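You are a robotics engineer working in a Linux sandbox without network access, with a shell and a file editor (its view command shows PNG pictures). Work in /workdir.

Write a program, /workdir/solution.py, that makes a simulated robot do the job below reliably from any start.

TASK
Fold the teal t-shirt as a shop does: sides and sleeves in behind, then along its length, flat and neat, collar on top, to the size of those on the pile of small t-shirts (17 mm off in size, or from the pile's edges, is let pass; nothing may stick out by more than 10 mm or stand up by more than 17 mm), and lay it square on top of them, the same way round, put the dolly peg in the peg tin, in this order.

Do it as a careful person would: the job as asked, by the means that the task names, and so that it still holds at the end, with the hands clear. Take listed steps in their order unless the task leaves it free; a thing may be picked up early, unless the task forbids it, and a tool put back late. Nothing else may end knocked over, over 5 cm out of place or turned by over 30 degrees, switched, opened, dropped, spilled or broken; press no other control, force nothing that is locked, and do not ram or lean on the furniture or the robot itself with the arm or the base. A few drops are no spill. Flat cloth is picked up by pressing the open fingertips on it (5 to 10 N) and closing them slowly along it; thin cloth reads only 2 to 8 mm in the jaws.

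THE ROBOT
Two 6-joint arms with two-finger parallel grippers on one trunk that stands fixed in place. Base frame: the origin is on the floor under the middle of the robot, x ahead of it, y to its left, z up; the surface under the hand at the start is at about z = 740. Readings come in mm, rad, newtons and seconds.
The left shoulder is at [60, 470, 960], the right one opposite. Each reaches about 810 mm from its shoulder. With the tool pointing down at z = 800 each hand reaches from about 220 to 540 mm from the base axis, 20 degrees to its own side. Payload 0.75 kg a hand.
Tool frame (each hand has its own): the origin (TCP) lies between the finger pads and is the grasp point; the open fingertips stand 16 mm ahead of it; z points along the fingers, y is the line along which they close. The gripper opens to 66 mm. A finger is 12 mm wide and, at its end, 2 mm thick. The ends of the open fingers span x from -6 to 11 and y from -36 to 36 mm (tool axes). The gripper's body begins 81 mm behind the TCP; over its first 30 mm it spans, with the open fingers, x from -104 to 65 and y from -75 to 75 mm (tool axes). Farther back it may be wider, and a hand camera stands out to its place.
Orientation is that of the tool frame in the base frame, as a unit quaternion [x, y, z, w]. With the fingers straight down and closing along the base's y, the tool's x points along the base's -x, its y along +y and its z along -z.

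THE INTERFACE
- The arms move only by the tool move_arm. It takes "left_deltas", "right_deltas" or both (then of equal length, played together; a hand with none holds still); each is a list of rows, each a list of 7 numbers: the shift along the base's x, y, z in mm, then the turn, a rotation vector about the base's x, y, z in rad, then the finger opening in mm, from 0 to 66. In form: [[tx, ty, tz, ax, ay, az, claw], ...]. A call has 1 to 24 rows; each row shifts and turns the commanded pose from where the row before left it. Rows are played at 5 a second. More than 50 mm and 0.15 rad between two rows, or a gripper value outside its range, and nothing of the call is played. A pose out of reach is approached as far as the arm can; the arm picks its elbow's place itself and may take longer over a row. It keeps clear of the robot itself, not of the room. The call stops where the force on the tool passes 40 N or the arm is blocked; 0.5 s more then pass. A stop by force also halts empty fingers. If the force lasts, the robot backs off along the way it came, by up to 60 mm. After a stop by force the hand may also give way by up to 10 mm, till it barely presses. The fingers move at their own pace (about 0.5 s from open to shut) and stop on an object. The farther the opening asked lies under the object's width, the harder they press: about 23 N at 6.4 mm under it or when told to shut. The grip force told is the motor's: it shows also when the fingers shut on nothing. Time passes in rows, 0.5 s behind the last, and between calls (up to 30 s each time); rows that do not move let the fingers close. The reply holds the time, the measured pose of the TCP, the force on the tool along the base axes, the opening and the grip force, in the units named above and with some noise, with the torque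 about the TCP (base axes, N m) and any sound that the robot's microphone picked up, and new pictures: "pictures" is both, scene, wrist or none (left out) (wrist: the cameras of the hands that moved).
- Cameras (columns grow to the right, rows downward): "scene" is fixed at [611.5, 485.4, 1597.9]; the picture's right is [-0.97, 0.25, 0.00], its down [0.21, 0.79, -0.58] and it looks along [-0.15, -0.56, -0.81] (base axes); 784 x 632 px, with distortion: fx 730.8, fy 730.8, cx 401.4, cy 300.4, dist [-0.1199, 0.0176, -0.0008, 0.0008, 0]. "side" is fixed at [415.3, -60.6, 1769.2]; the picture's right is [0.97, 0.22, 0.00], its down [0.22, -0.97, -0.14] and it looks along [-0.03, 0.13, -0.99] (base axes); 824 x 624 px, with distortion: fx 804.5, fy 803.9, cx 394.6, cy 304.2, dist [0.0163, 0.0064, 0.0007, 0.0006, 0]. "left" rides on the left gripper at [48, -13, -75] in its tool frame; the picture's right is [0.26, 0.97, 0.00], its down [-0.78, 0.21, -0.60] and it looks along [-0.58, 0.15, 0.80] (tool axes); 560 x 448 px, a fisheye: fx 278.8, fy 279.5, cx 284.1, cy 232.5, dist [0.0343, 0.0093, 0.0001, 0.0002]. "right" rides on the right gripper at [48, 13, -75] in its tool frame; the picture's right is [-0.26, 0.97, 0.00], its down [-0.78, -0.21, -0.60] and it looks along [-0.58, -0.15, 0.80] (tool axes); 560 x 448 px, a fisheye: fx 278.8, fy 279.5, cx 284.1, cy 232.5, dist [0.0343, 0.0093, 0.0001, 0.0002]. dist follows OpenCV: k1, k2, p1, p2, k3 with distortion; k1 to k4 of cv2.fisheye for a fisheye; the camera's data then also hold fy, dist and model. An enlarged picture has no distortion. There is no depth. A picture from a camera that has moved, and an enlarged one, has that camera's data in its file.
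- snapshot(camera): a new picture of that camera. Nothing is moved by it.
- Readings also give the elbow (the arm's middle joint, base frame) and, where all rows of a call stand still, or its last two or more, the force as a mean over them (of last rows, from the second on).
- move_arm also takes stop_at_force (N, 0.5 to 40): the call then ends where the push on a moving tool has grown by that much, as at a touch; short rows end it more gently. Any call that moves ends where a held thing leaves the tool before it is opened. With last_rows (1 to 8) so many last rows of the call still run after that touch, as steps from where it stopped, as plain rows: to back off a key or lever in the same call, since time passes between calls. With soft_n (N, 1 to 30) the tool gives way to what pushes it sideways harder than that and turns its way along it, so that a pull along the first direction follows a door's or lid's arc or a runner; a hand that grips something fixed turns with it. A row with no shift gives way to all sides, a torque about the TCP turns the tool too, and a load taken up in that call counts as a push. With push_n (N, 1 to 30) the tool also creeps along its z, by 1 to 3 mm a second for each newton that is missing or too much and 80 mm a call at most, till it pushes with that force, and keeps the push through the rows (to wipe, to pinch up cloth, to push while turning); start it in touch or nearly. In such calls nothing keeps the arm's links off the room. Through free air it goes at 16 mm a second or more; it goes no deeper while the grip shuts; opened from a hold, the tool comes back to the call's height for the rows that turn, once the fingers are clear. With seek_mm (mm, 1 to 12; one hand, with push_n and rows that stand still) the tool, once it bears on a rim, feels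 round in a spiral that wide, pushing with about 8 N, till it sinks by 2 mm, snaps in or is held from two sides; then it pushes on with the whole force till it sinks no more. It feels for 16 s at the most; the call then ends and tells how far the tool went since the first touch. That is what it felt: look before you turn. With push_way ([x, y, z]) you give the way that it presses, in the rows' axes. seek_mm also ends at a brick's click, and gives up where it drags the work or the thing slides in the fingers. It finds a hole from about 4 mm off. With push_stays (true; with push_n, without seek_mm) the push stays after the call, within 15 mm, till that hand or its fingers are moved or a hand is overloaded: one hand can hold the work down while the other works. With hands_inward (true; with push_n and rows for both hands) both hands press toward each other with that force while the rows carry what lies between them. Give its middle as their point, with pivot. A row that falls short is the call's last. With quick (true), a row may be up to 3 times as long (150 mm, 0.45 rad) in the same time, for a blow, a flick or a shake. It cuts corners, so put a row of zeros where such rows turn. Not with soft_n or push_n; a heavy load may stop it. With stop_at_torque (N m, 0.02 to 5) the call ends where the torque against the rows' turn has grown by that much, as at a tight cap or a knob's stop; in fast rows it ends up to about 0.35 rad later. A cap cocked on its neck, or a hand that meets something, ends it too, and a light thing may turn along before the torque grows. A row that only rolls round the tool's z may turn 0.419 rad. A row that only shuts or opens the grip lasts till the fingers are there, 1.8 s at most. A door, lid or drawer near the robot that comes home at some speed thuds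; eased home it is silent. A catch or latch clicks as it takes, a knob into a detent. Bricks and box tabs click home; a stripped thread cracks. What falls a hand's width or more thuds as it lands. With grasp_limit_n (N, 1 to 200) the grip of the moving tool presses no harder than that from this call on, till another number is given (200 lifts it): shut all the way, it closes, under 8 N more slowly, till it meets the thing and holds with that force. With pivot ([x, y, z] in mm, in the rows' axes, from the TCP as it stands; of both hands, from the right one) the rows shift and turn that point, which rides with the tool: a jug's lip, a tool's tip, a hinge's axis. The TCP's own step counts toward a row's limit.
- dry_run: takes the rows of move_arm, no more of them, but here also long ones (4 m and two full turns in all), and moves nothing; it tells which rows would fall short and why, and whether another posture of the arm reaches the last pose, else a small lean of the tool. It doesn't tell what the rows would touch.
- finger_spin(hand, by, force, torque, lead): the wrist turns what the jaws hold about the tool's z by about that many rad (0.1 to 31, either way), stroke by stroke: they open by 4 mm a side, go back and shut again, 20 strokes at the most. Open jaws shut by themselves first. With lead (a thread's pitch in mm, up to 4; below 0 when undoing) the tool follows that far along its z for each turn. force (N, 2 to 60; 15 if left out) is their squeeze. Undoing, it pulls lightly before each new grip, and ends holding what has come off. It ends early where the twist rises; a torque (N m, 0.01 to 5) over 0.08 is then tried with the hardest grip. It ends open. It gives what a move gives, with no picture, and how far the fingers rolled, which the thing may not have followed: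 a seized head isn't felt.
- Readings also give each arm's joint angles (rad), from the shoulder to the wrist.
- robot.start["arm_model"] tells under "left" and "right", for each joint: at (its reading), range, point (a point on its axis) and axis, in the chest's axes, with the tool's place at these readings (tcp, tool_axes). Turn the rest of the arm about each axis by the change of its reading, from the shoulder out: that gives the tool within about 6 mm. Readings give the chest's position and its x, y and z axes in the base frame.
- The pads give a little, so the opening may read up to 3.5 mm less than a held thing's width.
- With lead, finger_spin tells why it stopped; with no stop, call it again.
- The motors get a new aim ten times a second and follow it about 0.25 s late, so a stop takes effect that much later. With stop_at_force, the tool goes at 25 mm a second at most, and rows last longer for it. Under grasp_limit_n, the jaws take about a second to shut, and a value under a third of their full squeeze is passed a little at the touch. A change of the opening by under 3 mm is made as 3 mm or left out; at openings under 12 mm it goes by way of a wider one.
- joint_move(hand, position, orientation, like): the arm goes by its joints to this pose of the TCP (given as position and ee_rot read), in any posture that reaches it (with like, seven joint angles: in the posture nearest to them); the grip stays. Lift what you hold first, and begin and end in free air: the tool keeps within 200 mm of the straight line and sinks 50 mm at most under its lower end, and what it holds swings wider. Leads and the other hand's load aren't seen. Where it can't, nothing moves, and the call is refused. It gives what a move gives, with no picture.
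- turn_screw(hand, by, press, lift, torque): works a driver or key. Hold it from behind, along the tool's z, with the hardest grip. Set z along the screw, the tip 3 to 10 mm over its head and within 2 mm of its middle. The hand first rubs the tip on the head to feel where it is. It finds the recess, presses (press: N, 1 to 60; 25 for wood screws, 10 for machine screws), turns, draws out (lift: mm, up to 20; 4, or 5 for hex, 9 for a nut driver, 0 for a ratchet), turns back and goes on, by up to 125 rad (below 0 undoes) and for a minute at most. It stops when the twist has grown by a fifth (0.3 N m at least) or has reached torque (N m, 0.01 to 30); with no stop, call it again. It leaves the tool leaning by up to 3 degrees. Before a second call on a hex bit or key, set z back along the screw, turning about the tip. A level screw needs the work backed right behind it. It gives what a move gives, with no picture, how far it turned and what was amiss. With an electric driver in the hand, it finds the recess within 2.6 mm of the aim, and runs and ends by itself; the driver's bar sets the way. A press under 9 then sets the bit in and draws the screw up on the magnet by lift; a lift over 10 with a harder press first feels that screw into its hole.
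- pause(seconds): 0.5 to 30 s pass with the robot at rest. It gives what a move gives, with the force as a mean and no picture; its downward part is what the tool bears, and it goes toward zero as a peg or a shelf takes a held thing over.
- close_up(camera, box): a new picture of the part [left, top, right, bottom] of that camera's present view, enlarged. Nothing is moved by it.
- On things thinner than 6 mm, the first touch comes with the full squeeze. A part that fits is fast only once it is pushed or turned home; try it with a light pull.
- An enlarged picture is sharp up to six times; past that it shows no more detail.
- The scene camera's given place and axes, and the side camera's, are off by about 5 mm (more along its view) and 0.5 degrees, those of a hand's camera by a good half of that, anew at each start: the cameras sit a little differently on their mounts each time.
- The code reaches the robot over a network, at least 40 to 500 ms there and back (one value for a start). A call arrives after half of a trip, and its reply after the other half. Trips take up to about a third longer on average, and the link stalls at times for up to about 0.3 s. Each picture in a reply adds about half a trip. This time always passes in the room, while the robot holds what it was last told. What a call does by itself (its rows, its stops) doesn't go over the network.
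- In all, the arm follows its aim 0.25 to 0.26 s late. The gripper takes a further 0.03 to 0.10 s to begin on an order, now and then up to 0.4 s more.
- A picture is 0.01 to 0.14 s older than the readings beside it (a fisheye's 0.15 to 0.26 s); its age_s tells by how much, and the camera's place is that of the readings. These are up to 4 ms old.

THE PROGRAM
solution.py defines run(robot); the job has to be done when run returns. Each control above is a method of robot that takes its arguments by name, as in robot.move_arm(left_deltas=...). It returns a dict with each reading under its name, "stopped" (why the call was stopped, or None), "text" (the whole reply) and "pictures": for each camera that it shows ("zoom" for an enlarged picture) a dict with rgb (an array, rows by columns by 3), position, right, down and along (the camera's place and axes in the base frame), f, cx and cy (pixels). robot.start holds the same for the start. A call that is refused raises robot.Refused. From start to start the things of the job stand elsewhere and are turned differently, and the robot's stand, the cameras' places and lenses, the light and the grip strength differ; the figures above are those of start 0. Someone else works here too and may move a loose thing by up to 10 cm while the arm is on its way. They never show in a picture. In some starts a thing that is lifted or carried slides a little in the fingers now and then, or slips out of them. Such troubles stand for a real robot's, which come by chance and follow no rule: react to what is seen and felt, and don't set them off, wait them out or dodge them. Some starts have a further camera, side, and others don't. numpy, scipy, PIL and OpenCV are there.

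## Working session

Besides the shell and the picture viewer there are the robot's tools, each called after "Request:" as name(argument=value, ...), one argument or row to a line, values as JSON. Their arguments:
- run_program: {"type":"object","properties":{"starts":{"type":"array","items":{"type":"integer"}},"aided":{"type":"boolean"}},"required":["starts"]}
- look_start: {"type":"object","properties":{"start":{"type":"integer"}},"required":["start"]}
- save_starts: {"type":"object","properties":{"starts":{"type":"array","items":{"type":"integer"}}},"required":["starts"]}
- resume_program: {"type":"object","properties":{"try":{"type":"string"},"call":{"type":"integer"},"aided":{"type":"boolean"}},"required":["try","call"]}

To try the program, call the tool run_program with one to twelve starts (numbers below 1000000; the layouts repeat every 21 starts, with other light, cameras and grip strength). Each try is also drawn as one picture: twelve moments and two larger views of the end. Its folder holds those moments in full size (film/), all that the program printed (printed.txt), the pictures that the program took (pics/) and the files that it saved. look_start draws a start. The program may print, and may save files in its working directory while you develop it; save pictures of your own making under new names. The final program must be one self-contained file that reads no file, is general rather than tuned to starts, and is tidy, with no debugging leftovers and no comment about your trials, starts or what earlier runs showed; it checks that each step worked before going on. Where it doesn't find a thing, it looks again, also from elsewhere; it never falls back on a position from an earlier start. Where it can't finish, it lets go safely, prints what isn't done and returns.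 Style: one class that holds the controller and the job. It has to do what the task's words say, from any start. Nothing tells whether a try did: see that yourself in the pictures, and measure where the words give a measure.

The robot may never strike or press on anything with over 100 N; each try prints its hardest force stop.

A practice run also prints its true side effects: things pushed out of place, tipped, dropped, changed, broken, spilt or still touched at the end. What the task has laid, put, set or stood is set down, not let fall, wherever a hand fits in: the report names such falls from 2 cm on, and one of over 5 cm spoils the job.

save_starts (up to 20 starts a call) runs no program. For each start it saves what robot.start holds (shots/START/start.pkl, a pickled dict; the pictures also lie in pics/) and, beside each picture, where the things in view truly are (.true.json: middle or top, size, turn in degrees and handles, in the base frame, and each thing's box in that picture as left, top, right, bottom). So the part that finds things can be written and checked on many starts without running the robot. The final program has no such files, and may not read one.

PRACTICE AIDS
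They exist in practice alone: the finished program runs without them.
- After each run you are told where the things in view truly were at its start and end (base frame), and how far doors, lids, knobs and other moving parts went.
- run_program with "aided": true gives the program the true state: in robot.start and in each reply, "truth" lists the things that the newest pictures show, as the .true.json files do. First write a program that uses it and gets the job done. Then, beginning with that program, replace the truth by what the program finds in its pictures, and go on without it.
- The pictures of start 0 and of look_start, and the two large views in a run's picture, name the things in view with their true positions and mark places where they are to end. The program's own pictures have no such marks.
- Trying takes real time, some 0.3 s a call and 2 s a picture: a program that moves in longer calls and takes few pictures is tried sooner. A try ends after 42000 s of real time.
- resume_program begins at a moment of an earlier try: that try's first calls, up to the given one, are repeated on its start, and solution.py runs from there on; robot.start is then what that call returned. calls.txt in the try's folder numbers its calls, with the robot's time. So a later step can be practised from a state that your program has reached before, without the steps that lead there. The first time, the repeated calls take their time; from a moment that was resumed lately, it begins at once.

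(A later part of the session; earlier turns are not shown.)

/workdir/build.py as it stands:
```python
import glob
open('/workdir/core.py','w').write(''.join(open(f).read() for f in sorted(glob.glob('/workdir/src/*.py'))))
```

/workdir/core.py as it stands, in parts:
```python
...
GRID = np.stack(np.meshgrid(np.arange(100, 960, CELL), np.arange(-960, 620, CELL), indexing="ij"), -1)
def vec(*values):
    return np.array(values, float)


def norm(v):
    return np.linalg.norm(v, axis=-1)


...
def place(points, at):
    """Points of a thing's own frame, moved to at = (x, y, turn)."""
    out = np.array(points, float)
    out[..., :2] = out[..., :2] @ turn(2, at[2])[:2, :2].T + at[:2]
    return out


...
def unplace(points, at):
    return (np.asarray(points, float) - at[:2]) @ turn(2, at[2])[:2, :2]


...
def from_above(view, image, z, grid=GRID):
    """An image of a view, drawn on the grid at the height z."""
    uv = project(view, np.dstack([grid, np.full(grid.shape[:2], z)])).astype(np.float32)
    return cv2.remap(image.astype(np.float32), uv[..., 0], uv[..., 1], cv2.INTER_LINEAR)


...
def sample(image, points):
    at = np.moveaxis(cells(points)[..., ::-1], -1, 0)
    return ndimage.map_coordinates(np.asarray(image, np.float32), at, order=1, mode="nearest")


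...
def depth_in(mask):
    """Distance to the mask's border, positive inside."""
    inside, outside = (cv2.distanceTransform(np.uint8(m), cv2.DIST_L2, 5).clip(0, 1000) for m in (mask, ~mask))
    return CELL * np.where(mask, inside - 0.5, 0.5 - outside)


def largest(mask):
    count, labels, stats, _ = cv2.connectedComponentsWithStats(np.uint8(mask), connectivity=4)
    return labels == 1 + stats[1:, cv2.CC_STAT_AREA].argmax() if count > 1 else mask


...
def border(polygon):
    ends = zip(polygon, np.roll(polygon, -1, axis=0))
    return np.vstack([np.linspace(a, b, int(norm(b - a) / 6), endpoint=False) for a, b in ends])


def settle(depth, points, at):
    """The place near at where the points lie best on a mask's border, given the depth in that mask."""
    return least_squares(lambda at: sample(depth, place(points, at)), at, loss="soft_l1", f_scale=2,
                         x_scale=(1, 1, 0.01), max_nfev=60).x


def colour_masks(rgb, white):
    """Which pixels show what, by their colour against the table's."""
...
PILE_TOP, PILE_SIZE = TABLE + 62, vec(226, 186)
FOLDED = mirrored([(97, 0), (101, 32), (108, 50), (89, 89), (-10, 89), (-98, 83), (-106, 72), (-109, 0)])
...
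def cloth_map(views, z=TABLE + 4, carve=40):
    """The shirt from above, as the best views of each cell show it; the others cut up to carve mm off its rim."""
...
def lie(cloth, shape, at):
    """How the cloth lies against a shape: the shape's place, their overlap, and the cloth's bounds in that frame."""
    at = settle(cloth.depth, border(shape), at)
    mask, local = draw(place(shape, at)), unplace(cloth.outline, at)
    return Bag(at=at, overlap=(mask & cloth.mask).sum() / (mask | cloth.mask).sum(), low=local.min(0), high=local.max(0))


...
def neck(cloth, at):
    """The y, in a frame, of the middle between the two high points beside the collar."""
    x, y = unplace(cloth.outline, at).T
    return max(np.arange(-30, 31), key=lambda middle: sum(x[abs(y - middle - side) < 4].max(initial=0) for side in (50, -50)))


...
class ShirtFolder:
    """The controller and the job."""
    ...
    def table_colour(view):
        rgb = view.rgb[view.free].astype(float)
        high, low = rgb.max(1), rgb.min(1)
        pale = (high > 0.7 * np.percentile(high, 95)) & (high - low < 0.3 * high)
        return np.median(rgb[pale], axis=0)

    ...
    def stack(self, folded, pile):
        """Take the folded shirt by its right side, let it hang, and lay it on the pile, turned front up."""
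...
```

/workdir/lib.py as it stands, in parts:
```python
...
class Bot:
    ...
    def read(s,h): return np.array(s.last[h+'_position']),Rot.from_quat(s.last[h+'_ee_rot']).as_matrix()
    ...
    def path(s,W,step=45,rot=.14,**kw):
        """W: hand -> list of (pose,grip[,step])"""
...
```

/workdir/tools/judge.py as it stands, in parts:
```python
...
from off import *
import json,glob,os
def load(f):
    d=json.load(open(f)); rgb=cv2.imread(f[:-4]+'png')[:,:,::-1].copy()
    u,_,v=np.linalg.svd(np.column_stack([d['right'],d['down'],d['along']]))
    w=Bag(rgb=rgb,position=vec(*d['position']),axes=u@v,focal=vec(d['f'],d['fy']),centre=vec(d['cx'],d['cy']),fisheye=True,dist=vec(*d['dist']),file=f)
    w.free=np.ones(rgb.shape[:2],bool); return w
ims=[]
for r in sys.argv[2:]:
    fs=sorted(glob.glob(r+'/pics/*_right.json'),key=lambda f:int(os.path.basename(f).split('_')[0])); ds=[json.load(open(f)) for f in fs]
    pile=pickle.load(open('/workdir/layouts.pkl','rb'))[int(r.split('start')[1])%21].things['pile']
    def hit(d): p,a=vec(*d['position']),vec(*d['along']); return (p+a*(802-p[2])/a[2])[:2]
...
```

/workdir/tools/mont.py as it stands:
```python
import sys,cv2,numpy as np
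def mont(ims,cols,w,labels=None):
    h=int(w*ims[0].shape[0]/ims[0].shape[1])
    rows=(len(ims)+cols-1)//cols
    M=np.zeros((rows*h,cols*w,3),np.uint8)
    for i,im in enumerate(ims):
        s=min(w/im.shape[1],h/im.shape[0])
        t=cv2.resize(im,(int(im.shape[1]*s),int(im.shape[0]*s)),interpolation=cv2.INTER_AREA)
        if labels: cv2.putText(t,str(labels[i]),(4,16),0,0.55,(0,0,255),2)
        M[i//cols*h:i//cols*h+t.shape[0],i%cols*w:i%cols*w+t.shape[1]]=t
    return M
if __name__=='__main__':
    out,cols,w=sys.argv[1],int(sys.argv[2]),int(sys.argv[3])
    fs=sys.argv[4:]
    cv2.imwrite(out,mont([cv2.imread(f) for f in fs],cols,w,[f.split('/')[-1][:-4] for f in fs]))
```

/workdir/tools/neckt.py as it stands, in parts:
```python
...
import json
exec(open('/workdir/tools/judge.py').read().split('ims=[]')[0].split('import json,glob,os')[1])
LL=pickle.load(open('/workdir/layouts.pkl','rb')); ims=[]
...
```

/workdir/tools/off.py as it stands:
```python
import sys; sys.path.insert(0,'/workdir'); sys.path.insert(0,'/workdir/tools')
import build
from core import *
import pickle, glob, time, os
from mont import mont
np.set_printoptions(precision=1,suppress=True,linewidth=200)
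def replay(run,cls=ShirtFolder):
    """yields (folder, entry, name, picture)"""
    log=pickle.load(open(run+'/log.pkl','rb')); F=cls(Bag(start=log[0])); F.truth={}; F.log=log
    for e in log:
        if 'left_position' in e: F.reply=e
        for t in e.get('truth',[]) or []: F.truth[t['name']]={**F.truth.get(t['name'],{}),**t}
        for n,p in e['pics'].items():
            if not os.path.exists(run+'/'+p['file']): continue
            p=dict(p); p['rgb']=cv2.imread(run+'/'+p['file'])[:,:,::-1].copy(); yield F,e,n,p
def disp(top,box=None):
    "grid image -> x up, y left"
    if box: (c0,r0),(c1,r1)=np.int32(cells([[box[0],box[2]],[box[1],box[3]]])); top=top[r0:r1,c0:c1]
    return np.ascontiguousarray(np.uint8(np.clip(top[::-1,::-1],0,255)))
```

Request:
run_program(
  starts=[538,559,580,601,622,500,501,502,503,504,505,506],
)

```text
start 538: the program ran to its end; ended at 664 s after 278 calls; force stops 0; side effects: none; picture: runs/060_start538/film.png
truly, at the start (base frame, mm): teal t-shirt middle [513.0, 48.0, 766.0], its own corners (two of the hem, then the upper outer ends) [[530.0, 58.0, 741.0], [464.0, 67.0, 741.0], [422.0, 72.0, 745.0], [612.0, 54.0, 741.0]], the middle of its top edge [423.0, 119.0, 741.0], 24% lying open; dolly peg middle [243.0, 97.0, 747.0], turned -139.0 degrees; peg tin top [290.0, 256.0, 744.0], turned -64.0 degrees; peg tin middle [290.0, 256.0, 765.0], turned -64.0 degrees
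truly, at the end (base frame, mm): teal t-shirt middle [725.0, -243.0, 813.0], its own corners (two of the hem, then the upper outer ends) [[755.0, -180.0, 809.0], [790.0, -252.0, 808.0], [780.0, -173.0, 803.0], [709.0, -180.0, 813.0]], the middle of its top edge [804.0, -160.0, 804.0], 28% lying open; dolly peg middle [283.0, 255.0, 751.0], turned 115.0 degrees; peg tin top [286.0, 256.0, 744.0], turned -65.0 degrees; peg tin middle [286.0, 256.0, 765.0], turned -65.0 degrees

start 559: the program ran to its end; ended at 2403 s after 954 calls; force stops 0; side effects: none; picture: runs/060_start559/film.png
truly, at the start (base frame, mm): teal t-shirt middle [513.0, 48.0, 766.0], its own corners (two of the hem, then the upper outer ends) [[530.0, 58.0, 741.0], [464.0, 67.0, 741.0], [422.0, 72.0, 745.0], [612.0, 54.0, 741.0]], the middle of its top edge [423.0, 119.0, 741.0], 24% lying open; dolly peg middle [243.0, 97.0, 747.0], turned -139.0 degrees; peg tin top [290.0, 256.0, 744.0], turned -64.0 degrees; peg tin middle [290.0, 256.0, 765.0], turned -64.0 degrees
truly, at the end (base frame, mm): teal t-shirt middle [736.0, -243.0, 815.0], its own corners (two of the hem, then the upper outer ends) [[807.0, -217.0, 814.0], [773.0, -233.0, 810.0], [732.0, -184.0, 803.0], [731.0, -167.0, 803.0]], the middle of its top edge [834.0, -167.0, 810.0], 26% lying open; dolly peg middle [287.0, 260.0, 751.0], turned 116.0 degrees; peg tin top [290.0, 259.0, 744.0], turned -64.0 degrees; peg tin middle [290.0, 259.0, 765.0], turned -64.0 degrees

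start 580: the program ran to its end; ended at 3156 s after 1084 calls; force stops 0; side effects: none; picture: runs/060_start580/film.png
truly, at the start (base frame, mm): teal t-shirt middle [513.0, 48.0, 766.0], its own corners (two of the hem, then the upper outer ends) [[530.0, 58.0, 741.0], [464.0, 67.0, 741.0], [422.0, 72.0, 745.0], [612.0, 54.0, 741.0]], the middle of its top edge [423.0, 119.0, 741.0], 24% lying open; dolly peg middle [243.0, 97.0, 747.0], turned -139.0 degrees; peg tin top [290.0, 256.0, 744.0], turned -64.0 degrees; peg tin middle [290.0, 256.0, 765.0], turned -64.0 degrees
truly, at the end (base frame, mm): teal t-shirt middle [756.0, -266.0, 815.0], its own corners (two of the hem, then the upper outer ends) [[647.0, -242.0, 809.0], [688.0, -198.0, 798.0], [797.0, -250.0, 803.0], [727.0, -220.0, 817.0]], the middle of its top edge [814.0, -206.0, 829.0], 26% lying open; dolly peg middle [285.0, 263.0, 751.0], turned 117.0 degrees; peg tin top [290.0, 262.0, 744.0], turned -63.0 degrees; peg tin middle [290.0, 262.0, 765.0], turned -63.0 degrees
Not done (fold and stack): the t-shirt is on the pile, but not as neatly as asked

start 601: the program ran to its end; ended at 652 s after 271 calls; force stops 0; side effects: none; picture: runs/060_start601/film.png
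truly, at the start (base frame, mm): teal t-shirt middle [513.0, 48.0, 766.0], its own corners (two of the hem, then the upper outer ends) [[530.0, 58.0, 741.0], [464.0, 67.0, 741.0], [422.0, 72.0, 745.0], [612.0, 54.0, 741.0]], the middle of its top edge [423.0, 119.0, 741.0], 24% lying open; dolly peg middle [243.0, 97.0, 747.0], turned -139.0 degrees; peg tin top [290.0, 256.0, 744.0], turned -64.0 degrees; peg tin middle [290.0, 256.0, 765.0], turned -64.0 degrees
truly, at the end (base frame, mm): teal t-shirt middle [723.0, -249.0, 815.0], its own corners (two of the hem, then the upper outer ends) [[770.0, -187.0, 807.0], [746.0, -256.0, 813.0], [719.0, -217.0, 803.0], [714.0, -187.0, 821.0]], the middle of its top edge [806.0, -158.0, 804.0], 27% lying open; dolly peg middle [288.0, 261.0, 751.0], turned 116.0 degrees; peg tin top [290.0, 260.0, 744.0], turned -64.0 degrees; peg tin middle [290.0, 260.0, 765.0], turned -64.0 degrees

start 622: the program ran to its end; ended at 2326 s after 914 calls; force stops 0; side effects: none; picture: runs/060_start622/film.png
truly, at the start (base frame, mm): teal t-shirt middle [513.0, 48.0, 766.0], its own corners (two of the hem, then the upper outer ends) [[530.0, 58.0, 741.0], [464.0, 67.0, 741.0], [422.0, 72.0, 745.0], [612.0, 54.0, 741.0]], the middle of its top edge [423.0, 119.0, 741.0], 24% lying open; dolly peg middle [243.0, 97.0, 747.0], turned -139.0 degrees; peg tin top [290.0, 256.0, 744.0], turned -64.0 degrees; peg tin middle [290.0, 256.0, 765.0], turned -64.0 degrees
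truly, at the end (base frame, mm): teal t-shirt middle [767.0, -255.0, 814.0], its own corners (two of the hem, then the upper outer ends) [[818.0, -197.0, 804.0], [753.0, -323.0, 810.0], [798.0, -206.0, 803.0], [798.0, -187.0, 812.0]], the middle of its top edge [852.0, -167.0, 806.0], 28% lying open; dolly peg middle [286.0, 258.0, 751.0], turned 115.0 degrees; peg tin top [289.0, 257.0, 744.0], turned -64.0 degrees; peg tin middle [289.0, 257.0, 765.0], turned -64.0 degrees
Not done (fold and stack): the t-shirt is on the pile, but not as neatly as asked

start 500: the program ran to its end; ended at 537 s after 248 calls; force stops 0; side effects: none; picture: runs/060_start500/film.png
truly, at the start (base frame, mm): teal t-shirt middle [543.0, -212.0, 766.0], its own corners (two of the hem, then the upper outer ends) [[561.0, -216.0, 741.0], [521.0, -163.0, 741.0], [495.0, -130.0, 745.0], [617.0, -278.0, 741.0]], the middle of its top edge [529.0, -98.0, 741.0], 24% lying open; dolly peg middle [365.0, 105.0, 747.0], turned -67.0 degrees; peg tin top [549.0, 51.0, 744.0], turned -90.0 degrees; peg tin middle [549.0, 51.0, 765.0], turned -90.0 degrees; folded orange t-shirt middle [606.0, -593.0, 792.0], turned -66.0 degrees; folded grey t-shirt middle [616.0, -595.0, 771.0], turned -65.0 degrees; folded yellow t-shirt middle [609.0, -591.0, 750.0], turned -67.0 degrees
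truly, at the end (base frame, mm): teal t-shirt middle [602.0, -598.0, 815.0], its own corners (two of the hem, then the upper outer ends) [[675.0, -521.0, 807.0], [701.0, -584.0, 804.0], [617.0, -532.0, 803.0], [624.0, -641.0, 821.0]], the middle of its top edge [699.0, -553.0, 804.0], 26% lying open; dolly peg middle [556.0, 50.0, 751.0], turned -90.0 degrees; peg tin top [547.0, 52.0, 744.0], turned -90.0 degrees

start 501: the program ran to its end; ended at 553 s after 244 calls; force stops 0; side effects: none; picture: runs/060_start501/film.png
truly, at the start (base frame, mm): teal t-shirt middle [455.0, -187.0, 766.0], its own corners (two of the hem, then the upper outer ends) [[472.0, -194.0, 741.0], [440.0, -135.0, 741.0], [420.0, -98.0, 745.0], [518.0, -263.0, 741.0]], the middle of its top edge [459.0, -72.0, 741.0], 24% lying open; dolly peg middle [294.0, 42.0, 747.0], turned 158.0 degrees; peg tin top [430.0, 151.0, 744.0], turned -86.0 degrees; peg tin middle [430.0, 151.0, 765.0], turned -86.0 degrees
truly, at the end (base frame, mm): teal t-shirt middle [350.0, -629.0, 813.0], its own corners (two of the hem, then the upper outer ends) [[418.0, -601.0, 809.0], [437.0, -670.0, 808.0], [384.0, -586.0, 804.0], [415.0, -662.0, 817.0]], the middle of its top edge [459.0, -588.0, 804.0], 29% lying open; dolly peg middle [428.0, 149.0, 751.0], turned 97.0 degrees; peg tin top [429.0, 150.0, 744.0], turned -84.0 degrees; folded orange t-shirt middle [357.0, -625.0, 792.0], turned -73.0 degrees; folded grey t-shirt middle [368.0, -625.0, 771.0], turned -71.0 degrees; folded yellow t-shirt middle [361.0, -625.0, 750.0], turned -72.0 degrees

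start 502: the program ran to its end; ended at 544 s after 214 calls; force stops 0; side effects: none; picture: runs/060_start502/film.png
truly, at the start (base frame, mm): teal t-shirt middle [435.0, -159.0, 766.0], its own corners (two of the hem, then the upper outer ends) [[450.0, -171.0, 741.0], [440.0, -105.0, 741.0], [434.0, -64.0, 745.0], [468.0, -252.0, 741.0]], the middle of its top edge [479.0, -52.0, 741.0], 24% lying open; dolly peg middle [321.0, 69.0, 747.0], turned 31.0 degrees; peg tin top [503.0, 176.0, 744.0], turned -86.0 degrees; peg tin middle [503.0, 176.0, 765.0], turned -86.0 degrees
truly, at the end (base frame, mm): teal t-shirt middle [536.0, -504.0, 814.0], its own corners (two of the hem, then the upper outer ends) [[610.0, -446.0, 807.0], [624.0, -523.0, 804.0], [585.0, -456.0, 803.0], [547.0, -503.0, 822.0]], the middle of its top edge [643.0, -482.0, 807.0], 27% lying open; dolly peg middle [502.0, 172.0, 751.0], turned 94.0 degrees; peg tin top [504.0, 173.0, 744.0], turned -86.0 degrees; folded orange t-shirt middle [545.0, -500.0, 792.0], turned -81.0 degrees; folded grey t-shirt middle [557.0, -495.0, 771.0], turned -80.0 degrees; folded yellow t-shirt middle [550.0, -491.0, 750.0], turned -82.0 degrees

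start 503: the program ran to its end; ended at 566 s after 240 calls; force stops 1, the hardest at 40 N; side effects: none; picture: runs/060_start503/film.png
truly, at the start (base frame, mm): teal t-shirt middle [416.0, -269.0, 766.0], its own corners (two of the hem, then the upper outer ends) [[435.0, -269.0, 741.0], [384.0, -226.0, 741.0], [352.0, -199.0, 745.0], [502.0, -318.0, 741.0]], the middle of its top edge [379.0, -160.0, 741.0], 24% lying open; dolly peg middle [409.0, 22.0, 747.0], turned -20.0 degrees; peg tin top [588.0, -133.0, 744.0], turned -74.0 degrees; peg tin middle [588.0, -133.0, 765.0], turned -74.0 degrees
truly, at the end (base frame, mm): teal t-shirt middle [335.0, -704.0, 814.0], its own corners (two of the hem, then the upper outer ends) [[409.0, -664.0, 806.0], [410.0, -729.0, 812.0], [389.0, -650.0, 803.0], [349.0, -656.0, 822.0]], the middle of its top edge [451.0, -687.0, 804.0], 28% lying open; dolly peg middle [588.0, -131.0, 751.0], turned -73.0 degrees; peg tin top [585.0, -129.0, 744.0], turned -73.0 degrees; folded orange t-shirt middle [346.0, -707.0, 792.0], turned -82.0 degrees; folded grey t-shirt middle [359.0, -702.0, 771.0], turned -80.0 degrees; folded yellow t-shirt middle [352.0, -698.0, 750.0], turned -83.0 degrees

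start 504: the program ran to its end; ended at 597 s after 230 calls; force stops 0; side effects: none; picture: runs/060_start504/film.png
truly, at the start (base frame, mm): teal t-shirt middle [537.0, -149.0, 766.0], its own corners (two of the hem, then the upper outer ends) [[555.0, -156.0, 741.0], [524.0, -97.0, 741.0], [503.0, -60.0, 745.0], [600.0, -225.0, 741.0]], the middle of its top edge [542.0, -34.0, 741.0], 24% lying open; dolly peg middle [365.0, -16.0, 747.0], turned -144.0 degrees; peg tin top [659.0, 114.0, 744.0], turned -96.0 degrees; folded orange t-shirt middle [521.0, -539.0, 792.0], turned -58.0 degrees; folded grey t-shirt middle [529.0, -539.0, 771.0], turned -57.0 degrees
truly, at the end (base frame, mm): teal t-shirt middle [510.0, -541.0, 815.0], its own corners (two of the hem, then the upper outer ends) [[509.0, -505.0, 807.0], [590.0, -522.0, 804.0], [516.0, -495.0, 803.0], [516.0, -473.0, 819.0]], the middle of its top edge [606.0, -478.0, 806.0], 27% lying open; dolly peg middle [653.0, 121.0, 751.0], turned -92.0 degrees; peg tin top [646.0, 122.0, 744.0], turned -94.0 degrees; folded orange t-shirt middle [521.0, -539.0, 792.0], turned -58.0 degrees; folded grey t-shirt middle [530.0, -539.0, 771.0], turned -57.0 degrees; folded yellow t-shirt middle [522.0, -538.0, 750.0], turned -60.0 degrees

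start 505: the program ran to its end; ended at 1251 s after 514 calls; force stops 1, the hardest at 48 N; side effects: none; picture: runs/060_start505/film.png
truly, at the start (base frame, mm): teal t-shirt middle [396.0, -360.0, 766.0], its own corners (two of the hem, then the upper outer ends) [[414.0, -366.0, 741.0], [379.0, -309.0, 741.0], [356.0, -274.0, 745.0], [464.0, -432.0, 741.0]], the middle of its top edge [394.0, -245.0, 741.0], 24% lying open; dolly peg middle [321.0, -199.0, 747.0], turned -173.0 degrees; peg tin top [542.0, -47.0, 744.0], turned -109.0 degrees; peg tin middle [542.0, -47.0, 765.0], turned -109.0 degrees; folded orange t-shirt middle [374.0, -682.0, 792.0], turned -95.0 degrees; folded grey t-shirt middle [384.0, -688.0, 771.0], turned -94.0 degrees; folded yellow t-shirt middle [378.0, -684.0, 750.0], turned -96.0 degrees
truly, at the end (base frame, mm): teal t-shirt middle [375.0, -685.0, 815.0], its own corners (two of the hem, then the upper outer ends) [[470.0, -665.0, 809.0], [444.0, -701.0, 809.0], [421.0, -634.0, 803.0], [390.0, -739.0, 824.0]], the middle of its top edge [490.0, -696.0, 805.0], 26% lying open; dolly peg middle [542.0, -42.0, 751.0], turned -91.0 degrees; peg tin top [540.0, -46.0, 744.0], turned -108.0 degrees; folded orange t-shirt middle [383.0, -681.0, 792.0], turned -97.0 degrees; folded grey t-shirt middle [392.0, -689.0, 771.0], turned -95.0 degrees; folded yellow t-shirt middle [385.0, -687.0, 750.0], turned -96.0 degrees

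start 506: the program ran to its end; ended at 1644 s after 627 calls; force stops 0; side effects: none; picture: runs/060_start506/film.png
truly, at the start (base frame, mm): teal t-shirt middle [391.0, -325.0, 766.0], its own corners (two of the hem, then the upper outer ends) [[408.0, -332.0, 741.0], [376.0, -274.0, 741.0], [355.0, -237.0, 745.0], [455.0, -401.0, 741.0]], the middle of its top edge [393.0, -210.0, 741.0], 24% lying open; dolly peg middle [284.0, 20.0, 747.0], turned 141.0 degrees; peg tin top [471.0, -41.0, 744.0], turned -91.0 degrees; peg tin middle [471.0, -41.0, 765.0], turned -91.0 degrees; folded orange t-shirt middle [381.0, -717.0, 792.0], turned -117.0 degrees
truly, at the end (base frame, mm): teal t-shirt middle [381.0, -706.0, 814.0], its own corners (two of the hem, then the upper outer ends) [[451.0, -736.0, 817.0], [439.0, -756.0, 812.0], [476.0, -681.0, 803.0], [450.0, -727.0, 821.0]], the middle of its top edge [473.0, -776.0, 805.0], 27% lying open; dolly peg middle [470.0, -42.0, 751.0], turned -112.0 degrees; peg tin top [471.0, -40.0, 744.0], turned -93.0 degrees; folded orange t-shirt middle [384.0, -713.0, 792.0], turned -119.0 degrees; folded grey t-shirt middle [389.0, -716.0, 771.0], turned -117.0 degrees; folded yellow t-shirt middle [384.0, -712.0, 750.0], turned -118.0 degrees
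```

```bash
cd /workdir; rm -f j60.png s60.png; PYTHONPATH=$PYTHONPATH:/workdir:/workdir/tools python tools/judge.py j60.png runs/060_*; cat > tools/lays.py <<'E'
"""for each lay of unaided runs: the folded shirt, the first and the last view on the pile"""
from off import *
import json
exec(open('/workdir/tools/judge.py').read().split('ims=[]')[0].split('import json,glob,os')[1])
LL=pickle.load(open('/workdir/layouts.pkl','rb')); ims=[]
g=np.stack(np.meshgrid(np.arange(160,-160,-1.),np.arange(160,-160,-1.),indexing='ij'),-1)
for r in sys.argv[2:]:
    fs=sorted(glob.glob(r+'/pics/*_right.json'),key=lambda f:int(os.path.basename(f).split('_')[0])); ds=[json.load(open(f)) for f in fs]
    pile=LL[int(r.split('start')[1])%21].things['pile']
    idx=[i for i,d in enumerate(ds) if d['position'][2]>1080 and d['along'][2]<-.86 and d['along'][0]<.25 and norm(vec(*d['position'][:2])-pile[:2])<190 and i>8]
    white=ShirtFolder.table_colour(load(fs[1])); groups=[]
    for i in idx:
        v=load(fs[i]); v.i=i; v.masks=colour_masks(v.rgb,white); m=ndimage.binary_fill_holes(largest(from_above(v,v.masks.pile,793)>.5))
        if m.sum()*4>25000:
            dep=depth_in(m); v.at=min((settle(dep,border(FOLDED),vec(*GRID[m].mean(0),a)) for a in(-.6,0,.6)),key=lambda at:abs(sample(dep,place(border(FOLDED),at))).mean()); groups.append([v])
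        elif groups: groups[-1].append(v)
    for G in groups:
        at=G[0].at
        if len(G)<2: print(r[-3:],'no lay'); continue
        j=next(j for j in range(G[0].i,0,-1) if ds[j]['position'][2]>1200 and abs(ds[j]['position'][1]+190)<25); w=load(fs[j]); w.masks=colour_masks(w.rgb,white); c=cloth_map([w],754)
        ims.append(np.uint8(from_above(w,w.rgb,754,g+(c.centre if c else vec(490,0))))[:,:,::-1].copy()); cv2.putText(ims[-1],r[-3:]+':'+os.path.basename(fs[j])[:4],(4,18),0,.6,(0,0,255),2)
        o=f'{r[-3:]} pile {at[:2].round()} {np.degrees(at[2]):.0f} n={len(G)-1}'
        for v in (G[1],G[-1]):
            im=np.uint8(from_above(v,v.rgb,PILE_TOP+14,place(g,at)))[:,:,::-1].copy(); cv2.rectangle(im,(160-93,160-113),(160+93,160+113),(0,0,255),1); ims.append(im)
            c=cloth_map([v],PILE_TOP+14)
            if c:
                f=lie(c,FOLDED,at); L=unplace(c.outline,at); o+=f' | {f.overlap:.2f} size {(f.high-f.low).round()} over {(np.r_[-L.min(0),L.max(0)]-np.tile(PILE_SIZE,2)/2).round()} neck {neck(c,at)}'
        print(o)
cv2.imwrite(sys.argv[1],mont(ims,9,220))
E
PYTHONPATH=$PYTHONPATH:/workdir:/workdir/tools python tools/lays.py s60.png runs/060_start{538,559,580,601,622,505,506}
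```

```text
runs/060_start500 lays 1 pile [215. 178.] shirt [217. 182.] over(back,right,collar,left) [-2.  6.  4. -2.]
runs/060_start501 lays 1 pile [213. 175.] shirt [228. 196.] over(back,right,collar,left) [ 3. 10. 12. 11.]
runs/060_start502 lays 1 pile [216. 177.] shirt [224. 195.] over(back,right,collar,left) [ 4. 13.  3.  5.]
runs/060_start503 lays 1 pile [212. 175.] shirt [231. 189.] over(back,right,collar,left) [ 7.  7. 12.  7.]
538 pile [ 745. -249.] 40 n=8 | 0.92 size [227. 207.] over [10. 15. -2. -2.] neck 4 | 0.90 size [239. 199.] over [9. 7. 4. 5.] neck 8
559 pile [ 742. -245.] 40 n=12 | 0.88 size [222. 212.] over [-7. 22.  3.  5.] neck 13 | 0.86 size [233. 206.] over [ 2. 10.  7. 10.] neck 22
559 pile [ 750. -245.] 39 n=14 | 0.81 size [253. 223.] over [25.  9.  8. 29.] neck -14 | 0.82 size [254. 220.] over [23.  6. 16. 27.] neck -6
559 pile [ 753. -244.] 40 n=7 | 0.83 size [216. 184.] over [-11.  15.  11.  -8.] neck -30 | 0.89 size [231. 181.] over [ 0. -1.  5.  2.] neck -12
580 pile [ 743. -248.] 40 n=15 | 0.77 size [215. 174.] over [-33.  20.  18. -13.] neck -30 | 0.88 size [236. 171.] over [ -5. -10.  15.  -4.] neck -10
580 pile [ 762. -262.] 38 n=14 | 0.88 size [211. 213.] over [-5. 34. -9. -7.] neck -21 | 0.89 size [229. 209.] over [ 1. 14.  1.  7.] neck -13
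580 pile [ 766. -268.] 40 n=17 | 0.84 size [244. 205.] over [18. 16. -9. 11.] neck -24 | 0.85 size [256. 204.] over [17.  6. 12. 14.] neck -7
601 pile [ 739. -246.] 41 n=8 | 0.92 size [218. 180.] over [-1. -1. -8. -4.] neck 11 | 0.94 size [233. 180.] over [ 2. -3.  2. -1.] neck 14
622 pile [ 747. -245.] 40 n=16 | 0.92 size [217. 204.] over [ 5. 12. -7.  0.] neck 4 | 0.88 size [242. 205.] over [ 9.  7.  8. 10.] neck 7
622 pile [ 784. -254.] 36 n=10 | 0.86 size [229. 227.] over [ 7. 15. -3. 24.] neck -11 | 0.86 size [237. 224.] over [ 4. 14.  7. 25.] neck -9
622 pile [ 785. -254.] 36 n=11 | 0.93 size [217. 194.] over [-14.  24.   5. -16.] neck -22 | 0.85 size [236. 209.] over [ 3. 14.  6. 12.] neck 18
505 pile [ 382. -683.] -6 n=5 | 0.91 size [220. 203.] over [-4. 10. -5.  9.] neck -21 | 0.92 size [228. 199.] over [-0. 10.  1.  5.] neck -21
505 pile [ 389. -687.] -6 n=4 | 0.90 size [212. 186.] over [-13.   3.  -1.  -3.] neck -8 | 0.94 size [218. 186.] over [-6.  3. -2. -3.] neck -7
506 pile [ 367. -727.] -25 n=6 | 0.81 size [219. 170.] over [-12. -12.   5.  -2.] neck -28 | 0.87 size [210. 178.] over [ -7.  -3. -10.  -6.] neck -30
506 pile [ 371. -724.] -27 n=5 | 0.87 size [221. 183.] over [-12.  -1.   7.  -3.] neck -19 | 0.92 size [228. 189.] over [-1.  3.  3.  0.] neck -16Traceback (most recent call last):
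  File "/workdir/tools/judge.py", line 15, in <module>
    last=idx[-1]; same=[i for i in idx if norm(vec(*ds[i]['position'])-ds[last]['position'])<45 and norm(vec(*ds[i]['along'])-ds[last]['along'])<.15]
         ~~~^^^^
IndexError: list index out of range
```

View /workdir/j60.png

```text
The path /workdir/j60.png does not exist. Please provide a valid path.
```

View /workdir/s60.png

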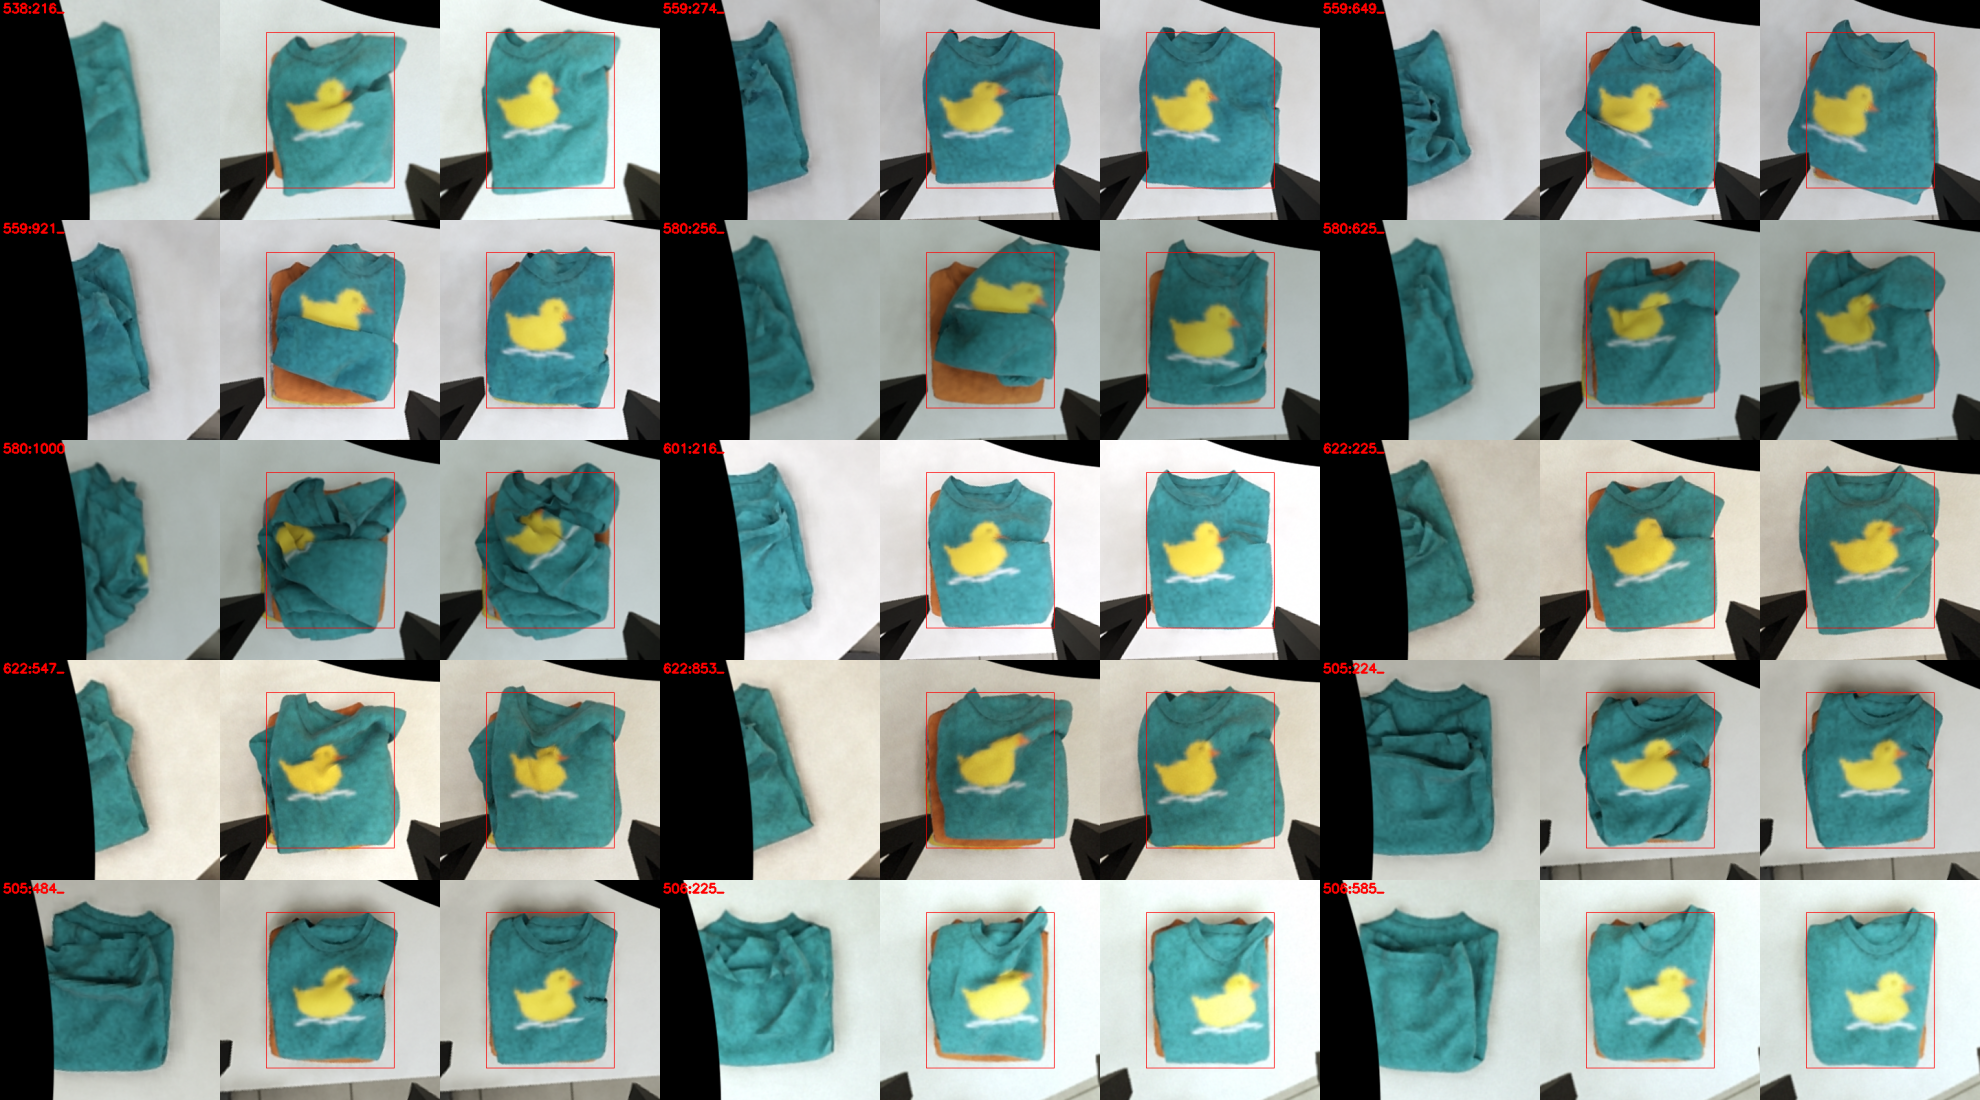

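```bash
cd /workdir; ls; wc -l src/* solution.py; cmp core.py solution.py && echo same; ls runs | tail -15
```

```text
__pycache__
a.png
b.png
build.py
cam.py
core.py
dev.py
exp.py
j59.png
layouts.pkl
lib.py
m496.png
m5.png
n517.png
pics
runs
s513.png
s517.png
s518.png
s60.png
shots
solution.py
src
src_old13
src_old27
src_old28
src_old39
src_old41
src_old42
src_old44
src_old45
src_old46
src_old47
src_old48
src_old49
src_old55
src_old59
src_old60
start0
tools
view
wrap_peg.py
wrapper.py
xf.py
xr.py
xs.py
   238 src/a_geometry.py
   224 src/b_vision.py
   102 src/b_wshirt.py
   249 src/c_control.py
   263 src/d_things.py
   285 src/e_cloth.py
   293 src/f_fold.py
  1654 solution.py
  3308 total
same
059_start521
059_start522
059_start523
060_start500
060_start501
060_start502
060_start503
060_start504
060_start505
060_start506
060_start538
060_start559
060_start580
060_start601
060_start622
```

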